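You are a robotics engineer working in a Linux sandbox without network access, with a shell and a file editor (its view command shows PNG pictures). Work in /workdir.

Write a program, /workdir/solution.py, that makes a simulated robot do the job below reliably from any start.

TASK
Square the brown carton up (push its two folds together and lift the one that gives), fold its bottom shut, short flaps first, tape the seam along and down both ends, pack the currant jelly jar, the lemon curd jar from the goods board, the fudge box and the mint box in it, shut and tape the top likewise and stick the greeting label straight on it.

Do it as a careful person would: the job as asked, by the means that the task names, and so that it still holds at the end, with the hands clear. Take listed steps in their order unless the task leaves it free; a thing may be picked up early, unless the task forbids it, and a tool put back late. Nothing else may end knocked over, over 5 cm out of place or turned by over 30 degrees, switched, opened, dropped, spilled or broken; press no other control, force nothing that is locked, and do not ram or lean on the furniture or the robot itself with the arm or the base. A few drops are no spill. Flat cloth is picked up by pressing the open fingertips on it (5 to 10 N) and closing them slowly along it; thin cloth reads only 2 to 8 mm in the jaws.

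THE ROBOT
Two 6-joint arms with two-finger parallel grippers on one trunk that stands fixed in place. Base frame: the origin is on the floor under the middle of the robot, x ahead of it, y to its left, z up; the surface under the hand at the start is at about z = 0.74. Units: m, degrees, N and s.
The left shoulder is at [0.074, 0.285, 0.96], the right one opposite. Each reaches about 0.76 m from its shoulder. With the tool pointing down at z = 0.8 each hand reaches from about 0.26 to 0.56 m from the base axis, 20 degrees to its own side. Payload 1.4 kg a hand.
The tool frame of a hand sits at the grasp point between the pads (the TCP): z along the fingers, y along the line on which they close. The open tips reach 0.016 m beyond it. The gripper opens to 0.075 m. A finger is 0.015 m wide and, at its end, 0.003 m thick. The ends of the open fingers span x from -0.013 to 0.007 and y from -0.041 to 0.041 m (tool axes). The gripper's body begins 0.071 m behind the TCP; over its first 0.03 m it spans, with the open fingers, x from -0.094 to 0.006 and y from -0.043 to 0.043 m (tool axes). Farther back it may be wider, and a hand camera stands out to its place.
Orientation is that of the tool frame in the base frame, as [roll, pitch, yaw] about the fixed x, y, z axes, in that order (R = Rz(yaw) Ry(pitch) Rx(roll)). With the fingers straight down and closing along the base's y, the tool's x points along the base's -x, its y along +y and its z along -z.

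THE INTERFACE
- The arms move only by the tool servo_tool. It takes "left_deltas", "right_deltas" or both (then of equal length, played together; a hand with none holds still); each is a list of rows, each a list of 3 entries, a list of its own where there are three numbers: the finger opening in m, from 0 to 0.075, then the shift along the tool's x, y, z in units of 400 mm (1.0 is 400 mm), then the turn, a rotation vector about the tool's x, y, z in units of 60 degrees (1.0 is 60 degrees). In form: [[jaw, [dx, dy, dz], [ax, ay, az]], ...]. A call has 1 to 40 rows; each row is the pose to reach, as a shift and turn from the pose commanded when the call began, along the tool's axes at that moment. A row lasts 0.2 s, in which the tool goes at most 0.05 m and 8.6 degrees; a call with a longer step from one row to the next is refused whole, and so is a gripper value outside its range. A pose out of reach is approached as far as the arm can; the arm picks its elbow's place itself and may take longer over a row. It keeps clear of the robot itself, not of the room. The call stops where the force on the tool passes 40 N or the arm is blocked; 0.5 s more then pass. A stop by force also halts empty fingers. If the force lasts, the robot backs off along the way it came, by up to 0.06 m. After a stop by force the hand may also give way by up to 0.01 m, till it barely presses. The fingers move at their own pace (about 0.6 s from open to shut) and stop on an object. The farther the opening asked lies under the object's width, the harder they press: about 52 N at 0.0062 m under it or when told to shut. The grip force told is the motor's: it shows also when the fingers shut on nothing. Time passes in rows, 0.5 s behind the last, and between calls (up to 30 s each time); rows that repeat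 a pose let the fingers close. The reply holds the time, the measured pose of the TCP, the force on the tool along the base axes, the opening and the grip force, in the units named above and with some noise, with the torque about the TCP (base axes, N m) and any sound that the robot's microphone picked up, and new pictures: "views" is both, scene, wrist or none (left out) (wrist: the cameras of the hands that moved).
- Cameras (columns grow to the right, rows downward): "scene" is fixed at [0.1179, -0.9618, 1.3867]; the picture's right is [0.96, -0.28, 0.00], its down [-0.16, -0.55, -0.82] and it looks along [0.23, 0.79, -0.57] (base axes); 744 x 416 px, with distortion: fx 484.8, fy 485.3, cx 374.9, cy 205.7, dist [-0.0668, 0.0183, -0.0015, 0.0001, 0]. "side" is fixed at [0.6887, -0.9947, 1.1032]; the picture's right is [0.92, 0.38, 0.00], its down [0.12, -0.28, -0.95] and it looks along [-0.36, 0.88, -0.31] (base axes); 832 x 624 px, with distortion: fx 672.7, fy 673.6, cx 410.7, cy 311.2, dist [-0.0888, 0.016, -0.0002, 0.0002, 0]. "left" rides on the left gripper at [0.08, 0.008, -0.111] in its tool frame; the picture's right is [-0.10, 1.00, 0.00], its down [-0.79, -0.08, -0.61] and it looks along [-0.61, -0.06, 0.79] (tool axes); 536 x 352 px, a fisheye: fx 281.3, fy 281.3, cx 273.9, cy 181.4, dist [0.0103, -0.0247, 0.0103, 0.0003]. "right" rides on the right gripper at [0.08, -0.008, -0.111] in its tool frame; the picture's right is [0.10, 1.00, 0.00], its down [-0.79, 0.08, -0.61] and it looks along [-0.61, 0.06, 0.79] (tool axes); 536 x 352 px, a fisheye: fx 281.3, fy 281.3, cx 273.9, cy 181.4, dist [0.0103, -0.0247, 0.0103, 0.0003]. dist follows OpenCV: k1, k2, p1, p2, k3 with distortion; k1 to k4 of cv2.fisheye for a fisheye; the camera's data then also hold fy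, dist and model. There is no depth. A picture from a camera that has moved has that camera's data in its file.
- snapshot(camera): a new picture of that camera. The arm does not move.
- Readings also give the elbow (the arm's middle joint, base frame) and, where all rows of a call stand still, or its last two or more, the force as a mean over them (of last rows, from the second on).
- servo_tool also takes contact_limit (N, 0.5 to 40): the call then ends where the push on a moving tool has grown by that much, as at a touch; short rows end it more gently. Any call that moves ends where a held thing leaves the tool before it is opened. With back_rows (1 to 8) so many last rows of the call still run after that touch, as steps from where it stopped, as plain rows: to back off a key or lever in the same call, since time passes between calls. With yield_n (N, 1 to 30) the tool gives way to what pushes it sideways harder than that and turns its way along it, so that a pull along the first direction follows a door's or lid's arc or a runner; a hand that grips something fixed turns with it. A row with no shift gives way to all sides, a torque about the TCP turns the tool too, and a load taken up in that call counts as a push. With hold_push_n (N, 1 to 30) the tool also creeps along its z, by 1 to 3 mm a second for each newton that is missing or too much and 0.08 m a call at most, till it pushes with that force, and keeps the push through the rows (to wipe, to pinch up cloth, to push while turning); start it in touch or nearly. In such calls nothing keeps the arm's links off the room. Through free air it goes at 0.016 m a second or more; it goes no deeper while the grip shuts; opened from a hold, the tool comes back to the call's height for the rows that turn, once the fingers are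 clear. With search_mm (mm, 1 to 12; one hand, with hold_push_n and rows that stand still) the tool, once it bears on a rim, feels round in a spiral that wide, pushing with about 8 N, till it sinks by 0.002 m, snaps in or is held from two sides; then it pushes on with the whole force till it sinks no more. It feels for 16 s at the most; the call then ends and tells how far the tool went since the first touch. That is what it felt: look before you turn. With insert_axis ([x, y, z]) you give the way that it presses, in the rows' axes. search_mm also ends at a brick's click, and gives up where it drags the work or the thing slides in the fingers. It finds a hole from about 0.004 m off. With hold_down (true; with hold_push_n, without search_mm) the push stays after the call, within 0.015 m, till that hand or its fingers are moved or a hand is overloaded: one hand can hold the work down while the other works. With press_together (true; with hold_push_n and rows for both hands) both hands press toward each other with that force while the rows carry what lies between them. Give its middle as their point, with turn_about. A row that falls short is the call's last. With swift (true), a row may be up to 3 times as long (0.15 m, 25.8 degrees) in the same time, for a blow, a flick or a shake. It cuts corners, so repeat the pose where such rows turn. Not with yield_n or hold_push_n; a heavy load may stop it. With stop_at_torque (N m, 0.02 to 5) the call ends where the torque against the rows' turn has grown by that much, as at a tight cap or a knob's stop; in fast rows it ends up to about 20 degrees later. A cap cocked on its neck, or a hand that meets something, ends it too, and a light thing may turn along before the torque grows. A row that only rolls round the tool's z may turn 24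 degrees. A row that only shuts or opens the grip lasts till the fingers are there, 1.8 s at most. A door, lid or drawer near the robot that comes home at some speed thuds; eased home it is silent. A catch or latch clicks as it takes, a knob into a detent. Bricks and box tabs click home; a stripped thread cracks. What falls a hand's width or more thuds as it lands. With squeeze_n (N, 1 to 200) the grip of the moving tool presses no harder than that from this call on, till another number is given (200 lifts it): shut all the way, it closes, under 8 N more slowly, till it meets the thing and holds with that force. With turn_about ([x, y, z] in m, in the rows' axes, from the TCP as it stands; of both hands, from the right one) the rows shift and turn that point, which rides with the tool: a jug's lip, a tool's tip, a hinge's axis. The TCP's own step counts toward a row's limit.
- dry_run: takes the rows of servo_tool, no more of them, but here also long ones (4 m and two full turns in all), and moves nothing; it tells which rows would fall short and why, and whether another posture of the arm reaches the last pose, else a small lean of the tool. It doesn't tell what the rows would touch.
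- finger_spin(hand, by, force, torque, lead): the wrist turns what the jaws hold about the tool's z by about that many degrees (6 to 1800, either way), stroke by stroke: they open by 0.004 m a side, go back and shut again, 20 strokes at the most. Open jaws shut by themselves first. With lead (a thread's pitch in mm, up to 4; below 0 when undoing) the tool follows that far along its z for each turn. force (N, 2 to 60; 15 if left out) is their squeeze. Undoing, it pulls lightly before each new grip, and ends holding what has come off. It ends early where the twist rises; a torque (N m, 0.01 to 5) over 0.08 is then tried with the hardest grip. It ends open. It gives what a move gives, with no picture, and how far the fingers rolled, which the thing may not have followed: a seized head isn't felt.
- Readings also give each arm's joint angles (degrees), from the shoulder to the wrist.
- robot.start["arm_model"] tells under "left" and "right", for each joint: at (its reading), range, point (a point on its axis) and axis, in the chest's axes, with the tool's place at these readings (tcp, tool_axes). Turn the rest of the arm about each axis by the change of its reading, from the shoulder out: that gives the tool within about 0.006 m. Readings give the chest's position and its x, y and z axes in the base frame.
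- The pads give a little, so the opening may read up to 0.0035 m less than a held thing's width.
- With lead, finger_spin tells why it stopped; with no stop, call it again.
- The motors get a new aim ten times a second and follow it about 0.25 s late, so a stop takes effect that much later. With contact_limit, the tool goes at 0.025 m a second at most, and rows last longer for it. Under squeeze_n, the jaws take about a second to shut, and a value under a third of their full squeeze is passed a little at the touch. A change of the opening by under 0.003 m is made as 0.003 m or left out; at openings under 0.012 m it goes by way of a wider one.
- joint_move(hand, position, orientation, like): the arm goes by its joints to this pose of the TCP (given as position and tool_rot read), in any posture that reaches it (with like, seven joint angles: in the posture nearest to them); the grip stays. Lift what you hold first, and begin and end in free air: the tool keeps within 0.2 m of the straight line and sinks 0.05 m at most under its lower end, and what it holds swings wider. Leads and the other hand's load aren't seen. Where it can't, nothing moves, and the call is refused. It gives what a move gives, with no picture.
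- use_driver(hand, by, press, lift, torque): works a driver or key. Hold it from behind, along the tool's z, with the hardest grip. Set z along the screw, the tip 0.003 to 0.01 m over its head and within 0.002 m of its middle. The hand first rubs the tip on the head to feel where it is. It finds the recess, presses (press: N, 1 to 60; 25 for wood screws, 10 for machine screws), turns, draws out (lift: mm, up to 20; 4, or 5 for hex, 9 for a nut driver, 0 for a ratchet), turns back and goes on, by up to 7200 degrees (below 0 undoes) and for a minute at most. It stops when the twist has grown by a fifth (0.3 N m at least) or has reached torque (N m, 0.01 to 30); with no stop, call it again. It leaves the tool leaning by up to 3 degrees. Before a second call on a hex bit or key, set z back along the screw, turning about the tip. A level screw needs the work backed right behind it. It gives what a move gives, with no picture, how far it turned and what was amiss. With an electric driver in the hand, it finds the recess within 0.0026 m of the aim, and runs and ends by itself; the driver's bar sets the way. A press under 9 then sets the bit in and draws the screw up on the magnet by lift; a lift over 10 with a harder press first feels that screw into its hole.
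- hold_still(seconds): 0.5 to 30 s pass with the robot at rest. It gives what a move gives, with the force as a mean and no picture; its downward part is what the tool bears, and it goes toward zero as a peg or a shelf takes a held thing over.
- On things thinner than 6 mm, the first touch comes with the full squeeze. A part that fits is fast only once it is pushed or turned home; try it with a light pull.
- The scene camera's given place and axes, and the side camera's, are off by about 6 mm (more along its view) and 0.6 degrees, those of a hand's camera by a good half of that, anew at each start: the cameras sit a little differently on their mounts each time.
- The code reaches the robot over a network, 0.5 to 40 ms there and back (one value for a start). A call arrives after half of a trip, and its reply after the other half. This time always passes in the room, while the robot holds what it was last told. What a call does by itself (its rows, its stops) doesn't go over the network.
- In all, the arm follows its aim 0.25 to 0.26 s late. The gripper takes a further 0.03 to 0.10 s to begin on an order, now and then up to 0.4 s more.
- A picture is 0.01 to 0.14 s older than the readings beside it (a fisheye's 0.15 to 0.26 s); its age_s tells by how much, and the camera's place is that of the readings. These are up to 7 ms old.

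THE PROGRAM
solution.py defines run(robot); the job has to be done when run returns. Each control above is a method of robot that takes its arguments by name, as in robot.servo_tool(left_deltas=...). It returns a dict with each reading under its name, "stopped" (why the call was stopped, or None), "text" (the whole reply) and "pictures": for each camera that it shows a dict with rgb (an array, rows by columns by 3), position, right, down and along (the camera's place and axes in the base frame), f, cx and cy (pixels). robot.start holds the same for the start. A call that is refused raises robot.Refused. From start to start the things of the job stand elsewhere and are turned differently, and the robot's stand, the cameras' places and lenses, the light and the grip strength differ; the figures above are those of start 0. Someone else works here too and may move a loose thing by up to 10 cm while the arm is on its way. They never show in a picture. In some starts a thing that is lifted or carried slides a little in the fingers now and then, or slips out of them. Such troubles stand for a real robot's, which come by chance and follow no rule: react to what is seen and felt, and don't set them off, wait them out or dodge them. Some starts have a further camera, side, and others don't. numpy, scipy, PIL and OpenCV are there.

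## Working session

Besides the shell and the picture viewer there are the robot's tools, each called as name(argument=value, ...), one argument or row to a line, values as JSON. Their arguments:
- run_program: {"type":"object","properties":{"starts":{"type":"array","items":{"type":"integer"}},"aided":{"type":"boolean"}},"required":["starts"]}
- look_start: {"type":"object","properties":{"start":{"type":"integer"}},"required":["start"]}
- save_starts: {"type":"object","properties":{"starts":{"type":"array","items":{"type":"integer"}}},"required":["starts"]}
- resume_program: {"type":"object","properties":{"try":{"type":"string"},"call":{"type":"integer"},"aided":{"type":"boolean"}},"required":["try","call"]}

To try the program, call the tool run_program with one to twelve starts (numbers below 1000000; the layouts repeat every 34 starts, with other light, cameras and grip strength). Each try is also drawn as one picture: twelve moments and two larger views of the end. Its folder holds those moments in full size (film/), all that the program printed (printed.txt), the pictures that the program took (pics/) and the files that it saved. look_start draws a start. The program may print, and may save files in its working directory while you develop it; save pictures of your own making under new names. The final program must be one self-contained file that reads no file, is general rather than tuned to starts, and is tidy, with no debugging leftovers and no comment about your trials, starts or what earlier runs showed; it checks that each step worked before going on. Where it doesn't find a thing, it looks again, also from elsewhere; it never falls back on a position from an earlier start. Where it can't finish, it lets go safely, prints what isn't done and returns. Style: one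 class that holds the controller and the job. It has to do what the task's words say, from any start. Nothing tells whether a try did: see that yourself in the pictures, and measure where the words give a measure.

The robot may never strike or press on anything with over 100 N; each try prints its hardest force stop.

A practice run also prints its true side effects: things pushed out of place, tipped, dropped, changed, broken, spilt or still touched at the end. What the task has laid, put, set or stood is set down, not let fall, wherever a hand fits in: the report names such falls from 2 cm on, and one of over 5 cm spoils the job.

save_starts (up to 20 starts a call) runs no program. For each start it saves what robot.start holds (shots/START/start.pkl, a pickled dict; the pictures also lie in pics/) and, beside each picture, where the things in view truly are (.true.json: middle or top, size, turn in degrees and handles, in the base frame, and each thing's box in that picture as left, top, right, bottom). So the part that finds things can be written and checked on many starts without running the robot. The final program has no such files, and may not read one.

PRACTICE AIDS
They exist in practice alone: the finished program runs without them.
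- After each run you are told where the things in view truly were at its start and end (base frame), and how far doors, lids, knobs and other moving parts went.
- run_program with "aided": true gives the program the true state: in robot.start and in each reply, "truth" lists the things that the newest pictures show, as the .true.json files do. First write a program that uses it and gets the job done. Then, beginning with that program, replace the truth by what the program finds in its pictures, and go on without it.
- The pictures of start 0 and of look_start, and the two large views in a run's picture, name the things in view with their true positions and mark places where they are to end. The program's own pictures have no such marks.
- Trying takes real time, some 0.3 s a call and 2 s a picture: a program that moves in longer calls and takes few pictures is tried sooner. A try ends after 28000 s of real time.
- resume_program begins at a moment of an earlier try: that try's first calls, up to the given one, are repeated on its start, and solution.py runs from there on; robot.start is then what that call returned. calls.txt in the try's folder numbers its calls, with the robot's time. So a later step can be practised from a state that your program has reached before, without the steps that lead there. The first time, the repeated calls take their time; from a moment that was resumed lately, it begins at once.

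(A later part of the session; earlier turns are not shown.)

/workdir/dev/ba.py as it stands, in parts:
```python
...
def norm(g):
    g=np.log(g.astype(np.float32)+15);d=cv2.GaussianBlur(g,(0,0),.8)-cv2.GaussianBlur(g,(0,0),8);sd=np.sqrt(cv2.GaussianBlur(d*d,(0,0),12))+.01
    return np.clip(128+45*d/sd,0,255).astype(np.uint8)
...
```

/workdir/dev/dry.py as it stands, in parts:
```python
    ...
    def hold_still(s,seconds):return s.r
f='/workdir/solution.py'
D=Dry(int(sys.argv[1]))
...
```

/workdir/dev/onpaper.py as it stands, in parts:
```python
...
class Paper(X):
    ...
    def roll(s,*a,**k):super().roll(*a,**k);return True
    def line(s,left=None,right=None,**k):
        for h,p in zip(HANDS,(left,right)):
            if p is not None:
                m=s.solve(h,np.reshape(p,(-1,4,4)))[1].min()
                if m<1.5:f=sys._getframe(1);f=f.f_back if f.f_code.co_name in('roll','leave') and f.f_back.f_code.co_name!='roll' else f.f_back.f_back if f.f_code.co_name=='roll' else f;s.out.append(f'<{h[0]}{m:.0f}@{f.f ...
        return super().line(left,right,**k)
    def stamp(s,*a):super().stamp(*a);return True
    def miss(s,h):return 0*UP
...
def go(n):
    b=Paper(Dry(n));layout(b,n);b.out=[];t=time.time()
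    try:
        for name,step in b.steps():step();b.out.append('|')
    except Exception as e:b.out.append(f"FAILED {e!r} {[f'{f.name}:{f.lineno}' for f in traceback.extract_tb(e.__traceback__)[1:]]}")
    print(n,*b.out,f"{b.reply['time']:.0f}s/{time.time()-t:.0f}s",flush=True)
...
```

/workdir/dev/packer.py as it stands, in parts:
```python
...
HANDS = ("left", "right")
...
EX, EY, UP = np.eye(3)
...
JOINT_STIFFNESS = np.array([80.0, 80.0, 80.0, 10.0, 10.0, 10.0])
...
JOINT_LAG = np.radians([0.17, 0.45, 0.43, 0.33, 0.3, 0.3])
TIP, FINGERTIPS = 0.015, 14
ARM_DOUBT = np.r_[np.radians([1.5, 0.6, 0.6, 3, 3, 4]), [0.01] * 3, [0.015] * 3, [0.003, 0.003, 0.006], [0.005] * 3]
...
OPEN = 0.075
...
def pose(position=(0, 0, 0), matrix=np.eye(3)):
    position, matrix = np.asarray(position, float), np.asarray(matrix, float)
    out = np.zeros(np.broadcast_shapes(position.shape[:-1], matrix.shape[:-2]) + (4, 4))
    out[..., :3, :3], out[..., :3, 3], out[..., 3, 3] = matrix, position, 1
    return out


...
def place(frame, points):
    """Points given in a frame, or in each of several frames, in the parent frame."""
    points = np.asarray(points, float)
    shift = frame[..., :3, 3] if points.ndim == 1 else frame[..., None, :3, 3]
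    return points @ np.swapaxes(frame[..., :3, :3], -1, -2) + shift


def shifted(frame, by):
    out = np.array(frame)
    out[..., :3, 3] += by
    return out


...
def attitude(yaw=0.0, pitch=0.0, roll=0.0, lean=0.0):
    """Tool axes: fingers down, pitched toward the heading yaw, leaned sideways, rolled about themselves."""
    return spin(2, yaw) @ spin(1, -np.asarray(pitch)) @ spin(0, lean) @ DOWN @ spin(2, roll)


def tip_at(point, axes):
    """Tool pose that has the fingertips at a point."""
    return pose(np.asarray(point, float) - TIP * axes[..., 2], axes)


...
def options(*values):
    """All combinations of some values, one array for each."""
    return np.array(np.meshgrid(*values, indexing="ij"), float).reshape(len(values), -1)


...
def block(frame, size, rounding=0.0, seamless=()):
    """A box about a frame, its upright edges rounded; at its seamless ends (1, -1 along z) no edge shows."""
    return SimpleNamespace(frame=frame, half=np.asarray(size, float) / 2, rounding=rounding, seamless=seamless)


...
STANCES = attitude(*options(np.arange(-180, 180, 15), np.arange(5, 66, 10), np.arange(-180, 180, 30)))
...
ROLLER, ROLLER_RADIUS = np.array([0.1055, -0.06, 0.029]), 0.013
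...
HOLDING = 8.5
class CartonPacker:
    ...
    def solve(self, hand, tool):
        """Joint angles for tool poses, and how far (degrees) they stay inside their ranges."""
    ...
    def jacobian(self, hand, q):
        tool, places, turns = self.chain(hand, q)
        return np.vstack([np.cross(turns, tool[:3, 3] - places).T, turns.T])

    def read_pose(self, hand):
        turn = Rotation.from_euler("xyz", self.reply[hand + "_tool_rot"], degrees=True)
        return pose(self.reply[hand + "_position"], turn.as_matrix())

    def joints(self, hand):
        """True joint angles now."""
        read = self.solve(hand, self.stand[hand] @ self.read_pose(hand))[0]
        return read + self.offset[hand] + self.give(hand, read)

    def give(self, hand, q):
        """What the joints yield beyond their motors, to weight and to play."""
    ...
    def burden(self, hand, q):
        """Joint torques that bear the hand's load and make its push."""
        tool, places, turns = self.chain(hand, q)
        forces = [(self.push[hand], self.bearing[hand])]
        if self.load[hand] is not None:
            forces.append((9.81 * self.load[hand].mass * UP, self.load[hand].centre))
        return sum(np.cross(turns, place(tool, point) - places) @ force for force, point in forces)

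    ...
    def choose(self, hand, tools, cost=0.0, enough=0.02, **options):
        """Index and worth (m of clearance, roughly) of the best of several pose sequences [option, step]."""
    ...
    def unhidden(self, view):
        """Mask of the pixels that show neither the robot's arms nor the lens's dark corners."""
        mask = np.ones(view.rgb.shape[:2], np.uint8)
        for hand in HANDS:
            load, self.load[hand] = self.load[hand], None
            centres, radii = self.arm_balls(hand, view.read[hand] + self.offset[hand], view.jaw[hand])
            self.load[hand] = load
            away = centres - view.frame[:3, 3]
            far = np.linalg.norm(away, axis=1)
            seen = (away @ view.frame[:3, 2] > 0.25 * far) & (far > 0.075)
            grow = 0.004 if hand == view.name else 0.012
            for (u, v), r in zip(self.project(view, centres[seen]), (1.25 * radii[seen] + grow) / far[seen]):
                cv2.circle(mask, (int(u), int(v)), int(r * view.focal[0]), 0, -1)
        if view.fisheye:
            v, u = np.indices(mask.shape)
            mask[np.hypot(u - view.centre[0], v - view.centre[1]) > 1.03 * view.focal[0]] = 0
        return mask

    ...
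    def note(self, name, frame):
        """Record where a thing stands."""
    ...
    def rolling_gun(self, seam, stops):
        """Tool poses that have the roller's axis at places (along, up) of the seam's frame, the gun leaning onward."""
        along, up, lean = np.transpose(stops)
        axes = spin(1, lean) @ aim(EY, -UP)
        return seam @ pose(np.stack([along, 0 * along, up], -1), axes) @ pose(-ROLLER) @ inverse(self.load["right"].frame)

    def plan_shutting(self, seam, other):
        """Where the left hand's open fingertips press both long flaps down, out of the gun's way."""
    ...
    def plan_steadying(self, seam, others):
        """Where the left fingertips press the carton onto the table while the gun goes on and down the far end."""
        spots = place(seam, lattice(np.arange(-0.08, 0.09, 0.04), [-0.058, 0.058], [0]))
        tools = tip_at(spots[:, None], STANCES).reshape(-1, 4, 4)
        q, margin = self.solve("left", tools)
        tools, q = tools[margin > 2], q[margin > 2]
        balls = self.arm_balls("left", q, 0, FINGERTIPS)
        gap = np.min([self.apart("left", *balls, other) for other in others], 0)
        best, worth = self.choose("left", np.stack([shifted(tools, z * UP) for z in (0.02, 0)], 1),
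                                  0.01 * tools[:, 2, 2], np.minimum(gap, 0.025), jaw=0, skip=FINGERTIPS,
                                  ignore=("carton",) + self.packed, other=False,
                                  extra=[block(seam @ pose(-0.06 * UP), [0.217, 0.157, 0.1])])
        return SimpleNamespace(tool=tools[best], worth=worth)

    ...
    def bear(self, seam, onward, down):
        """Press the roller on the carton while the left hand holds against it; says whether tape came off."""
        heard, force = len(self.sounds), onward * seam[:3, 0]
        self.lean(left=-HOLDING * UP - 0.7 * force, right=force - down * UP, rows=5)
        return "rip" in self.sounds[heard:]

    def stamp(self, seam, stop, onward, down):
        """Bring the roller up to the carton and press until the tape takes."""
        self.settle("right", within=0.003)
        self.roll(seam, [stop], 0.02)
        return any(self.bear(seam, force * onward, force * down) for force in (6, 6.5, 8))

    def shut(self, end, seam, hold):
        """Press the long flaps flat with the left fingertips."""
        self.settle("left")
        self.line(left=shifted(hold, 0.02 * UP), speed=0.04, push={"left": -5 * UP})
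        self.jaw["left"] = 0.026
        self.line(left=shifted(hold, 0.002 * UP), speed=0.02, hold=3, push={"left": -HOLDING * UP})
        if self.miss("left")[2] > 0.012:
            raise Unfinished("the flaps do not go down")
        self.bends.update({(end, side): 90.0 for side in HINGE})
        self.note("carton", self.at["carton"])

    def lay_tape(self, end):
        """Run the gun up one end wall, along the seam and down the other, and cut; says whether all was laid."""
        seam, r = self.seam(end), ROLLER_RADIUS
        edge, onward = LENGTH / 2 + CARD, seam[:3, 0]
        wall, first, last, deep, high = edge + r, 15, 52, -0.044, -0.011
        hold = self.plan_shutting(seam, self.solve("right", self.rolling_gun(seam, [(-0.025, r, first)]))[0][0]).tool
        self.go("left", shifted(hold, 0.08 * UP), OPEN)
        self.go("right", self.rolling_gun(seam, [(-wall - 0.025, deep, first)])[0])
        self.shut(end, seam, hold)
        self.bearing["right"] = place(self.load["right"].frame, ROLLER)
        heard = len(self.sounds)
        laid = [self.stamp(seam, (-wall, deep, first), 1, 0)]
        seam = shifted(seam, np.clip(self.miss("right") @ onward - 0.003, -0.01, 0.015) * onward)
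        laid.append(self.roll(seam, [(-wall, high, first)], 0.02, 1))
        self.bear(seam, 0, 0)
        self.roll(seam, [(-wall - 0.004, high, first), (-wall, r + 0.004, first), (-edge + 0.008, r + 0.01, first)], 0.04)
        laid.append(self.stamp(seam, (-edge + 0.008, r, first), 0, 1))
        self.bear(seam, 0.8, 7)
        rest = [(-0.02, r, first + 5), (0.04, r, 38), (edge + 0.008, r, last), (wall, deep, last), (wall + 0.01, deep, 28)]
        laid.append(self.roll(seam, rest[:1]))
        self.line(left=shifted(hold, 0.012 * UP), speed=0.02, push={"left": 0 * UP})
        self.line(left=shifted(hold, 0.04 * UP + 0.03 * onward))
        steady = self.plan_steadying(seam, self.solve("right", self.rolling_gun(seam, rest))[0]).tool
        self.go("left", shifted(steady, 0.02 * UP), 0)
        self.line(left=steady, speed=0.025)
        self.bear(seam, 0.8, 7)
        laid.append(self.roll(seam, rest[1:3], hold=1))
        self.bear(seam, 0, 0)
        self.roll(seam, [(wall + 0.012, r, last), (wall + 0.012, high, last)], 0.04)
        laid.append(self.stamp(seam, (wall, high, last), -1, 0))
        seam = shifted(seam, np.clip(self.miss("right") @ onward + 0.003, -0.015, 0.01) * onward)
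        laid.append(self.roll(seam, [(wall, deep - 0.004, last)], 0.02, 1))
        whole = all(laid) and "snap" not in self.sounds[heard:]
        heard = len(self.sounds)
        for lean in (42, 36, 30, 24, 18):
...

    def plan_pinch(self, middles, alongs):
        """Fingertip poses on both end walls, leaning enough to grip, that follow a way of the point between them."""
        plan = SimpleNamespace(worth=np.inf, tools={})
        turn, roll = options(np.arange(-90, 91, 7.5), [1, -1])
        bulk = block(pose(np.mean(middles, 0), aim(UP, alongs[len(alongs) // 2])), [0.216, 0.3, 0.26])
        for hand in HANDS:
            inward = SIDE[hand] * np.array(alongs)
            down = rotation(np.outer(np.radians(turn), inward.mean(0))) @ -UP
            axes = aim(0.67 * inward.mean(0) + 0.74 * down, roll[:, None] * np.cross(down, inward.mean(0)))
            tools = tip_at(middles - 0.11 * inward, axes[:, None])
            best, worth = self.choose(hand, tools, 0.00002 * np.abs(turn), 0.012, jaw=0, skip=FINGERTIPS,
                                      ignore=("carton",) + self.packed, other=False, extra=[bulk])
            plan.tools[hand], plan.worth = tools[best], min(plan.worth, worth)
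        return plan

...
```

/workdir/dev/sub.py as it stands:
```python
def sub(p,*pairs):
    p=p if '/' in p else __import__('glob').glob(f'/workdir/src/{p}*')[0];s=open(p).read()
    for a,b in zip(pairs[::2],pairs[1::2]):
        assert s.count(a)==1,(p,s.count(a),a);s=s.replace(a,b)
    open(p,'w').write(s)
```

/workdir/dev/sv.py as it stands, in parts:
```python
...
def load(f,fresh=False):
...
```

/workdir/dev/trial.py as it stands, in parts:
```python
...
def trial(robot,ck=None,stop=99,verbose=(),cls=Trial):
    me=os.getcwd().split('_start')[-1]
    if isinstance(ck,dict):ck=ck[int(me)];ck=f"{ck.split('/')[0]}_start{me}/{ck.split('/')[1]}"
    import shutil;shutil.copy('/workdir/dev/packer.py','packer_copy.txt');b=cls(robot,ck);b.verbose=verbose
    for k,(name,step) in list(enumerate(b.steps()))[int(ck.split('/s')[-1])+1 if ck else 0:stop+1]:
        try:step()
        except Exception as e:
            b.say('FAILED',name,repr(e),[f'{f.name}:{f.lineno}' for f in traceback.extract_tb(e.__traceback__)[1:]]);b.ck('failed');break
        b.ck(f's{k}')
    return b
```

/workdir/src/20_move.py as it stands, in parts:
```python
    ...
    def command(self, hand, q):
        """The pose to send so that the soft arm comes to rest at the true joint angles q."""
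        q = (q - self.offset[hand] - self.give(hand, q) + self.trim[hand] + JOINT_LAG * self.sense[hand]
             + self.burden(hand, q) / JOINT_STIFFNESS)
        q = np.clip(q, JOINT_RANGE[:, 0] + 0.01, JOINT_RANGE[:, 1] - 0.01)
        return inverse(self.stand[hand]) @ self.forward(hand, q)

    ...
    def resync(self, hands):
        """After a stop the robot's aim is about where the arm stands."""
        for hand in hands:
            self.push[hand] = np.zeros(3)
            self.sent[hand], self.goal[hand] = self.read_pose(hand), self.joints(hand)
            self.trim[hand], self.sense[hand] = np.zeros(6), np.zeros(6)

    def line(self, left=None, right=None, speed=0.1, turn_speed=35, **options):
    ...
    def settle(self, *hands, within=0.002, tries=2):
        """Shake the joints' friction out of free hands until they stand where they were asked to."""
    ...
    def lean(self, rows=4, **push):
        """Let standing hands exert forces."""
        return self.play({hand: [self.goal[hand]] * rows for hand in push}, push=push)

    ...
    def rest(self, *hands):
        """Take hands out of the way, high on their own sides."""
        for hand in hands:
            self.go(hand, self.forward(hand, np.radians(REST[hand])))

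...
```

```bash
cd /workdir; python3 - <<'E'
import sys;sys.path.insert(0,'dev')
from sub import sub
sub('20_','''        q = (q - self.offset[hand] - self.give(hand, q) + self.trim[hand] + JOINT_LAG * self.sense[hand]
             + self.burden(hand, q) / JOINT_STIFFNESS)
''','''        lead = self.burden(hand, q) / JOINT_STIFFNESS
        strain = np.linalg.norm((self.jacobian(hand, q) @ lead).reshape(2, 3), axis=1) / GREATEST_LEAD
        q = (q - self.offset[hand] - self.give(hand, q) + self.trim[hand] + JOINT_LAG * self.sense[hand]
             + lead / max(1, *strain))
''','''        """After a stop the robot's aim is about where the arm stands."""
        for hand in hands:
            self.push[hand] = np.zeros(3)
            self.sent[hand], self.goal[hand] = self.read_pose(hand), self.joints(hand)
            self.trim[hand], self.sense[hand] = np.zeros(6), np.zeros(6)
''','''        """After a stop the robot's aim is unknown: set it anew where the arms have come to rest."""
        for hand in hands:
            self.push[hand], self.trim[hand], self.sense[hand] = np.zeros(3), np.zeros(6), np.zeros(6)
            self.goal[hand] = self.joints(hand)
            aim = self.sent[hand] = self.command(hand, self.goal[hand])
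            angles = Rotation.from_matrix(aim[:3, :3]).as_euler("xyz", degrees=True)
            try:
                self.reply = self.robot.joint_move(hand=hand, position=aim[:3, 3].tolist(), orientation=angles.tolist(),
                                                   like=list(self.reply[hand + "_joint angles"]))
            except self.robot.Refused:
                self.sent[hand] = self.read_pose(hand)
''')
s=open('src/20_move.py').read().replace("aim = self.sent","anew = self.sent").replace("aim[:3,","anew[:3,");open('src/20_move.py','w').write(s)
sub('00_','TIP, FINGERTIPS','GREATEST_LEAD = np.array([0.082, np.radians(13.3)])\nTIP, FINGERTIPS')
sub('78_','''    def plan_pinch(self, middles, alongs):''','''    def plan_pinch(self, middles, alongs, hands=HANDS):''','''        for hand in HANDS:
            inward''','''        for hand in hands:
            inward''')
sub('76_','''        tools = tip_at(spots[:, None], STANCES).reshape(-1, 4, 4)
''','''        yaw, lean, roll = options(np.arange(-180, 180, 10), [49, 56], [90, -90])
        tools = tip_at(spots[:, None], attitude(yaw, lean, roll)).reshape(-1, 4, 4)
''','''        best, worth = self.choose("left", np.stack([shifted(tools, z * UP) for z in (0.02, 0)], 1),
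                                  0.01 * tools[:, 2, 2], np.minimum(gap, 0.025), jaw=0, skip=FINGERTIPS,
                                  ignore=("carton",) + self.packed, other=False,
                                  extra=[block(seam @ pose(-0.06 * UP), [0.217, 0.157, 0.1])])
''','''        best, worth = self.choose("left", np.stack([shifted(tools, z * UP) for z in (0.02, 0)], 1),
                                  0.01 * tools[:, 2, 2], np.minimum(gap, 0.025), jaw=0, skip=FINGERTIPS,
                                  ignore=("carton",) + self.packed, other=False,
                                  extra=[block(seam @ pose(-0.06 * UP), [0.217, 0.157, 0.1])])
''','''        """Where the left fingertips press the carton onto the table while the gun goes on and down the far end."""''',
'''        """Where a left fingertip, leaning enough to grip, holds the carton while the gun goes down the far end."""''',
'''        heard, force = len(self.sounds), onward * seam[:3, 0]
        self.lean(left=-HOLDING * UP - 0.7 * force, right=force - down * UP, rows=5)
''','''        heard, force, weight = len(self.sounds), onward * seam[:3, 0], self.push["left"][2] * UP
        self.lean(left=weight - (0.6 if weight.any() else 1) * force, right=force - down * UP, rows=5)
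''','''for force in (6, 6.5, 8))''','''for force in (5.5, 6, 7.5))''',
'''        self.settle("left")
        self.line(left=shifted(hold, 0.02 * UP)''','''        self.go("left", shifted(hold, 0.08 * UP), OPEN)
        self.settle("left")
        self.line(left=shifted(hold, 0.02 * UP)''','def shut(self, end, seam, hold)','def shut(self, end, hold)',
'''        wall, first, last, deep, high = edge + r, 15, 52, -0.044, -0.011
        hold = self.plan_shutting(seam, self.solve("right", self.rolling_gun(seam, [(-0.025, r, first)]))[0][0]).tool
        self.go("left", shifted(hold, 0.08 * UP), OPEN)
        self.go("right", self.rolling_gun(seam, [(-wall - 0.025, deep, first)])[0])
        self.shut(end, seam, hold)
        self.bearing["right"] = place(self.load["right"].frame, ROLLER)
        heard = len(self.sounds)
        laid = [self.stamp(seam, (-wall, deep, first), 1, 0)]
        seam = shifted(seam, np.clip(self.miss("right") @ onward - 0.003, -0.01, 0.015) * onward)
        laid.append(self.roll(seam, [(-wall, high, first)], 0.02, 1))
        self.bear(seam, 0, 0)
        self.roll(seam, [(-wall - 0.004, high, first), (-wall, r + 0.004, first), (-edge + 0.008, r + 0.01, first)], 0.04)
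''','''        wall, upright, first, last, deep, high = edge + r, 5, 15, 52, -0.044, -0.011
        backing = self.plan_pinch(place(seam, [-0.028 * UP]), [onward], ["left"]).tools["left"][0]
        self.go("left", shifted(backing, 0.02 * onward), 0)
        self.go("right", self.rolling_gun(seam, [(-wall - 0.02, deep, upright)])[0])
        self.settle("left")
        self.line(left=backing, speed=0.03)
        self.bearing["right"] = place(self.load["right"].frame, ROLLER)
        heard = len(self.sounds)
        laid = [self.stamp(seam, (-wall, deep, upright), 1, 0)]
        laid.append(self.roll(seam, [(-wall, high, upright)], 0.02, 1))
        slid = np.clip(self.miss("right") @ onward - 0.003, -0.01, 0.015) * onward
        seam, backing = shifted(seam, slid), shifted(backing, slid)
        self.bear(seam, 0, 0)
        self.line(shifted(backing, 0.02 * onward), self.rolling_gun(seam, [(-wall - 0.006, high, upright)]), 0.04)
        self.note("carton", shifted(self.at["carton"], slid))
        hold = self.plan_shutting(seam, self.solve("right", self.rolling_gun(seam, [(-0.025, r, first)]))[0][0]).tool
        self.shut(end, hold)
        self.roll(seam, [(-wall - 0.002, r + 0.004, first), (-edge + 0.008, r + 0.012, first)], 0.04)
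''','''        self.line(left=steady, speed=0.025)
        self.bear(seam, 0.8, 7)
''','''        self.line(left=steady, speed=0.025)
        self.lean(left=-HOLDING * UP)
''')
E
cat > solution.py <<'E'
import sys;sys.path.insert(0,'/workdir/dev')
from trial import *
def run(robot):
    trial(robot,{27:'071/s3'} if robot.start['time']>0 else None,stop=4 if robot.start['time']>0 else 99)
E
cat tmp/p1.txt | cut -c150-500; (OMP_NUM_THREADS=1 python3 dev/onpaper.py 0 18 > tmp/p1.txt 2>&1 &) ; OMP_NUM_THREADS=1 timeout 200 python3 dev/onpaper.py 27 10| cut -c1-400; cat tmp/p1.txt
```

```text
ckL8 packR-8 | creaR12 creaR0 hold8 long5 long12 | gunR12 shut12 stea13 | labeL6 | gunR12 | | 921s/88sTraceback (most recent call last):
  File "/workdir/dev/onpaper.py", line 2, in <module>
    from paper import *
  File "/workdir/dev/paper.py", line 3, in <module>
    from exp import *
  File "/workdir/dev/exp.py", line 5, in <module>
    np.set_printoptions(precision=4,suppress=True,linewidth=170)
    ^^
NameError: name 'np' is not defined
```

```bash
cd /workdir; cat dev/build.py; cat > dev/build.py <<'E'
import glob,sys,os
_s=''.join(open(f).read() for f in sorted(glob.glob('/workdir/src/*.py')))
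_p='/workdir/solution.py' if len(sys.argv)>1 else '/workdir/dev/packer.py'
if not os.path.exists(_p) or open(_p).read()!=_s:open(f'{_p}.{os.getpid()}','w').write(_s);os.replace(f'{_p}.{os.getpid()}',_p)
E
OMP_NUM_THREADS=1 timeout 200 python3 dev/onpaper.py 27 10| cut -c1-400; cat tmp/p1.txt
```

```text
import glob,sys
s=''.join(open(f).read() for f in sorted(glob.glob('/workdir/src/*.py')))
open('/workdir/dev/packer.py','w').write(s)
if len(sys.argv)>1: open('/workdir/solution.py','w').write(s)
27 | squa8 | carrR10 | creaR8 creaR7 hold8 long12 long12 | gunR12 gunR12 pinc12 FAILED TypeError('Paper.line() takes from 1 to 3 positional arguments but 4 were given') ['<lambda>:2109', 'tape:1862', 'lay_tape:1818'] 269s/15s
10 | squa8 | carrL10 | creaR8 creaR7 hold8 long12 long12 | gunR12 gunR12 pinc12 FAILED TypeError('Paper.line() takes from 1 to 3 positional arguments but 4 were given') ['<lambda>:2109', 'tape:1862', 'lay_tape:1818'] 265s/43s
0 | drag squa6 | carrR10 | creaR11 creaR7 hold8 long12 long12 | gunR12 gunR12 pinc12 FAILED TypeError('Paper.line() takes from 1 to 3 positional arguments but 4 were given') ['<lambda>:2109', 'tape:1862', 'lay_tape:1818'] 290s/20s
18 | drag drag squa6 | carrR10 | creaR8 creaR7 hold8 long12 long12 | gunR12 gunR11 pinc12 FAILED TypeError('Paper.line() takes from 1 to 3 positional arguments but 4 were given') ['<lambda>:2109', 'tape:1862', 'lay_tape:1818'] 313s/42s
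```

```bash
cd /workdir; sed -i 's/upright)\]), 0.04)$/upright)]), speed=0.04)/' src/76_tape.py; python3 dev/build.py;  (OMP_NUM_THREADS=1 python3 dev/onpaper.py 0 18 > tmp/p1.txt 2>&1 &) ; OMP_NUM_THREADS=1 timeout 200 python3 dev/onpaper.py 27 10| cut -c1-400; cat tmp/p1.txt
```

```text
27 | squa8 | carrR10 | creaR8 creaR7 hold8 long12 long12 | gunR12 gunR12 pinc12 shut12 stea7 | pinc11 pinc12 | packR8 | packR1 | packL7 packR3 | packL8 packR-5 | creaR12 creaR0 hold8 long7 long12 | gunR12 pinc12 shut12 stea2 | labeL6 | gunR12 | | 916s/56s
10 | squa8 | carrL10 | creaR8 creaR7 hold8 long12 long12 | gunR12 gunR12 pinc12 shut12 stea1 | pinc11 pinc12 | packR8 | packL8 packR1 | packL8 pinc12 packR-2 | packL8 packR-8 | creaR12 creaR0 hold8 long7 long12 | gunR12 pinc12 shut12 stea3 | labeL6 | gunR12 | | 946s/108s
0 | drag squa6 | carrR10 | creaR11 creaR7 hold8 long12 long12 | gunR12 gunR12 pinc12 shut12 stea5 | pinc8 pinc12 | packR8 | packR3 | packR-6 | packR-5 | pinc2 creaR12 creaR0 hold8 long-13 long4 | gunR12 pinc12 shut12 stea24 | labeL6 | gunR12 | | 922s/50s
18 | drag drag squa6 | carrR10 | creaR8 creaR7 hold8 long12 long12 | gunR12 gunR11 pinc12 shut12 stea7 | pinc12 pinc12 | packR8 | packL8 packR1 | packL8 packR3 | packL8 packR-6 | creaR12 creaR0 hold8 long-3 long12 | gunR11 pinc12 shut12 stea12 | labeL6 | gunR12 | | 968s/76s
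```

resume_program(
  try="071_start27",
  call=136,
  aided=true,
)

```text
start 27: the program ran to its end; ended at 476 s after 51 calls; force stops 0; side effects: visit carton front bottom is still touched; visit gun is still touched; picture: runs/075_start27/film.png
truly, at the start (base frame, m): brown carton middle [0.479, -0.176, 0.742], turned -99.0 degrees; currant jelly jar middle [0.366, 0.055, 0.784], turned 92.0 degrees; brown carton inside top [0.435, -0.169, 0.818], turned -99.0 degrees; lemon curd jar middle [0.364, 0.145, 0.784], turned 92.0 degrees; fudge box middle [0.461, 0.058, 0.769], turned 92.0 degrees; mint box middle [0.459, 0.148, 0.769], turned 92.0 degrees; greeting label middle [0.61, 0.105, 0.815], turned -98.0 degrees; brown carton front bottom flap middle [0.391, -0.163, 0.742], turned to 0.0 degrees (shut 90.0, open 0.0); brown carton left bottom flap middle [0.399, -0.133, 0.748], turned to 0.0 degrees (shut 90.0, open 0.0); brown carton back bottom flap middle [0.368, -0.311, 0.751], turned to 0.0 degrees (shut 90.0, open 0.0); brown carton left wall middle [0.483, -0.146, 0.748], turned to 2.0 degrees (shut 90.0, open 0.0); brown carton right bottom flap middle [0.368, -0.341, 0.744], turned to -0.0 degrees (shut 90.0, open 0.0); brown carton back wall middle [0.456, -0.324, 0.751], turned to 178.0 degrees (shut 90.0, open 0.0); brown carton right wall middle [0.452, -0.354, 0.744], turned to 2.0 degrees (shut 90.0, open 0.0); brown carton left top flap middle [0.567, -0.159, 0.748], turned to 0.0 degrees (shut 90.0, open 0.0); brown carton front top flap middle [0.567, -0.189, 0.742], turned to 0.0 degrees (shut 90.0, open 0.0)
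truly, at the end (base frame, m): brown carton middle [0.549, -0.114, 0.866], turned 120.0 degrees; currant jelly jar middle [0.366, 0.055, 0.784], turned 92.0 degrees; brown carton inside top [0.483, -0.152, 0.911], turned 120.0 degrees; lemon curd jar middle [0.364, 0.145, 0.784], turned 92.0 degrees; fudge box middle [0.461, 0.058, 0.769], turned 92.0 degrees; mint box middle [0.459, 0.148, 0.769], turned 92.0 degrees; greeting label middle [0.61, 0.105, 0.815], turned -98.0 degrees; brown carton right bottom flap middle [0.448, -0.093, 0.913], turned to 90.0 degrees (shut 90.0, open 0.0); red tape gun middle [0.386, 0.017, 1.035], turned -62.0 degrees; brown carton right wall middle [0.429, -0.06, 0.866], turned to 89.9 degrees (shut 90.0, open 0.0); brown carton front bottom flap middle [0.516, -0.133, 0.917], turned to 90.3 degrees (shut 90.0, open 0.0); brown carton back bottom flap middle [0.449, -0.171, 0.917], turned to 90.2 degrees (shut 90.0, open 0.0); brown carton right top flap middle [0.43, -0.06, 0.781], turned to -0.0 degrees (shut 90.0, open 0.0); brown carton left bottom flap middle [0.516, -0.212, 0.913], turned to 90.0 degrees (shut 90.0, open 0.0); brown carton back wall middle [0.416, -0.19, 0.866], turned to 90.1 degrees (shut 90.0, open 0.0); brown carton left wall middle [0.535, -0.245, 0.866], turned to 89.9 degrees (shut 90.0, open 0.0)
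truly, parts that move: brown carton front bottom flap turns from 90 (shut) to 0 (open) degrees: 0 at the start, 0 to 90.3 on the way, 90.3 at the end; brown carton left bottom flap turns from 90 (shut) to 0 (open) degrees: 0 at the start, 0 to 90 on the way, 90 at the end; brown carton back bottom flap turns from 90 (shut) to 0 (open) degrees: 0 at the start, 0 to 90.3 on the way, 90.2 at the end; brown carton left wall turns from 90 (shut) to 0 (open) degrees: 2 at the start, 2 to 89.9 on the way, 89.9 at the end; brown carton right bottom flap turns from 90 (shut) to 0 (open) degrees: -0 at the start, -0 to 90 on the way, 90 at the end; brown carton back wall turns from 90 (shut) to 0 (open) degrees: 178 at the start, 90.1 to 178 on the way, 90.1 at the end; brown carton right wall turns from 90 (shut) to 0 (open) degrees: 2 at the start, 2 to 89.9 on the way, 89.9 at the end; brown carton left top flap turns from 90 (shut) to 0 (open) degrees: 0 at the start, 0 to 0 on the way, 0 at the end
[187] 476s lay_tape:1833 r[410 -44 896] e[1 -1 1] o27/4 r0 w21.8 rip rip rip rip rip STOP None
[187] 476s FAILED taping its bottom Unfinished('the tape gun was stopped') ['<lambda>:2109', 'tape:1862', 'lay_tape:1833', 'roll:1774']
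```

```bash
cd /workdir; d=$(ls -d runs/*_start27 | tail -1); grep -A60 'lay_tape' $d/log.txt | grep -v None | cut -c1-150 | head -46
```

```text
[158] 409s lay_tape:1807 l[413 -39 891] e[1 -1 -1] o5/1 r1 w0.0 
[159] 416s lay_tape:1808 r[566 -283 1070] e[-2 1 2] o34/8 r1 w21.8 
[160] 417s lay_tape:1810 l[423 -55 893] e[1 1 1] o4/1 r0 w0.0 
[162] 420s lay_tape:1813 r[536 -256 876] e[0 1 -0] o44/9 r0 w21.8 
[163] 422s lay_tape:1813 l[422 -56 893] e[1 -0 1] o29/6 r0 w0.0 r[534 -253 875] e[-2 5 -1] o43/10 r1 w21.8 
[164] 424s lay_tape:1813 l[422 -57 893] e[0 -1 1] o31/7 r0 w0.0 r[534 -253 875] e[-1 5 -1] o46/11 r1 w21.8 
[165] 425s lay_tape:1813 l[422 -58 894] e[0 -2 2] o39/8 r0 w0.0 r[534 -254 875] e[-1 4 -1] o50/13 r1 w21.8 
[166] 428s lay_tape:1814 r[530 -255 901] e[-5 2 -7] o55/13 r2 w21.8 
[167] 429s lay_tape:1817 l[423 -56 893] e[1 -0 1] o3/0 r0 w0.0 r[531 -256 905] e[-4 2 -4] o52/10 r1 w21.8 
[168] 430s lay_tape:1818 l[411 -37 890] e[-0 0 -2] o4/1 r0 w0.0 r[534 -260 907] e[-3 2 -1] o45/9 r1 w21.8 
[169] 435s shut:1791 l[448 -100 998] e[-0 2 -2] o6/1 r0 w74.9 
[172] 441s shut:1793 l[447 -103 945] e[-1 -0 6] o56/9 r0 w75.0 
[173] 443s shut:1795 l[448 -105 925] e[0 -3 3] o82/14 r1 w26.6 
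[174] 446s lay_tape:1822 r[528 -236 947] e[3 2 2] o44/9 r0 w21.8 
[176] 449s lay_tape:1823 r[524 -237 935] e[0 1 2] o44/10 r0 w21.8 
[177] 450s lay_tape:1823 l[448 -105 925] e[0 -3 3] o82/14 r1 w26.6 r[519 -237 927] e[-5 1 -6] o5/0 r1 w21.8 rip 
[178] 452s lay_tape:1824 l[448 -105 925] e[0 -2 3] o82/14 r1 w26.6 r[519 -236 927] e[-6 2 -6] o23/5 r1 w21.8 
[179] 457s lay_tape:1826 r[481 -166 927] e[-4 2 -6] o22/4 r1 w21.8 rip rip rip 
[180] 458s lay_tape:1827 l[448 -105 929] e[0 -2 -3] o9/1 r0 w26.6 
[181] 459s lay_tape:1828 l[434 -77 958] e[1 -1 -2] o5/0 r0 w26.6 
[182] 462s lay_tape:1830 l[485 -52 943] e[-1 0 4] o5/1 r1 w0.0 
[183] 464s lay_tape:1831 l[485 -52 922] e[-1 0 2] o7/1 r0 w0.0 
[184] 465s lay_tape:1832 l[484 -53 921] e[-2 -0 1] o62/10 r0 w0.0 
[187] 476s FAILED taping its bottom Unfinished('the tape gun was stopped') ['<lambda>:2109', 'tape:1862', 'lay_tape:1833', 'roll:1774']
[187] 476s real 203 cpu 3 CK failed
```

```bash
cd /workdir; ls; wc -l src/*.py
```

```text
dev
pics
runs
shots
solution.py
src
start0
tmp
   239 src/00_head.py
   218 src/10_kin.py
   169 src/20_move.py
    92 src/30_cam.py
   159 src/40_cal.py
   146 src/50_fit.py
   136 src/55_scene.py
   101 src/60_see.py
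   147 src/70_square.py
   126 src/72_carry.py
   146 src/74_fold.py
   190 src/76_tape.py
    69 src/78_turn.py
    97 src/80_pack.py
    60 src/82_label.py
    21 src/90_run.py
     3 src/99_tail.py
  2119 total
```

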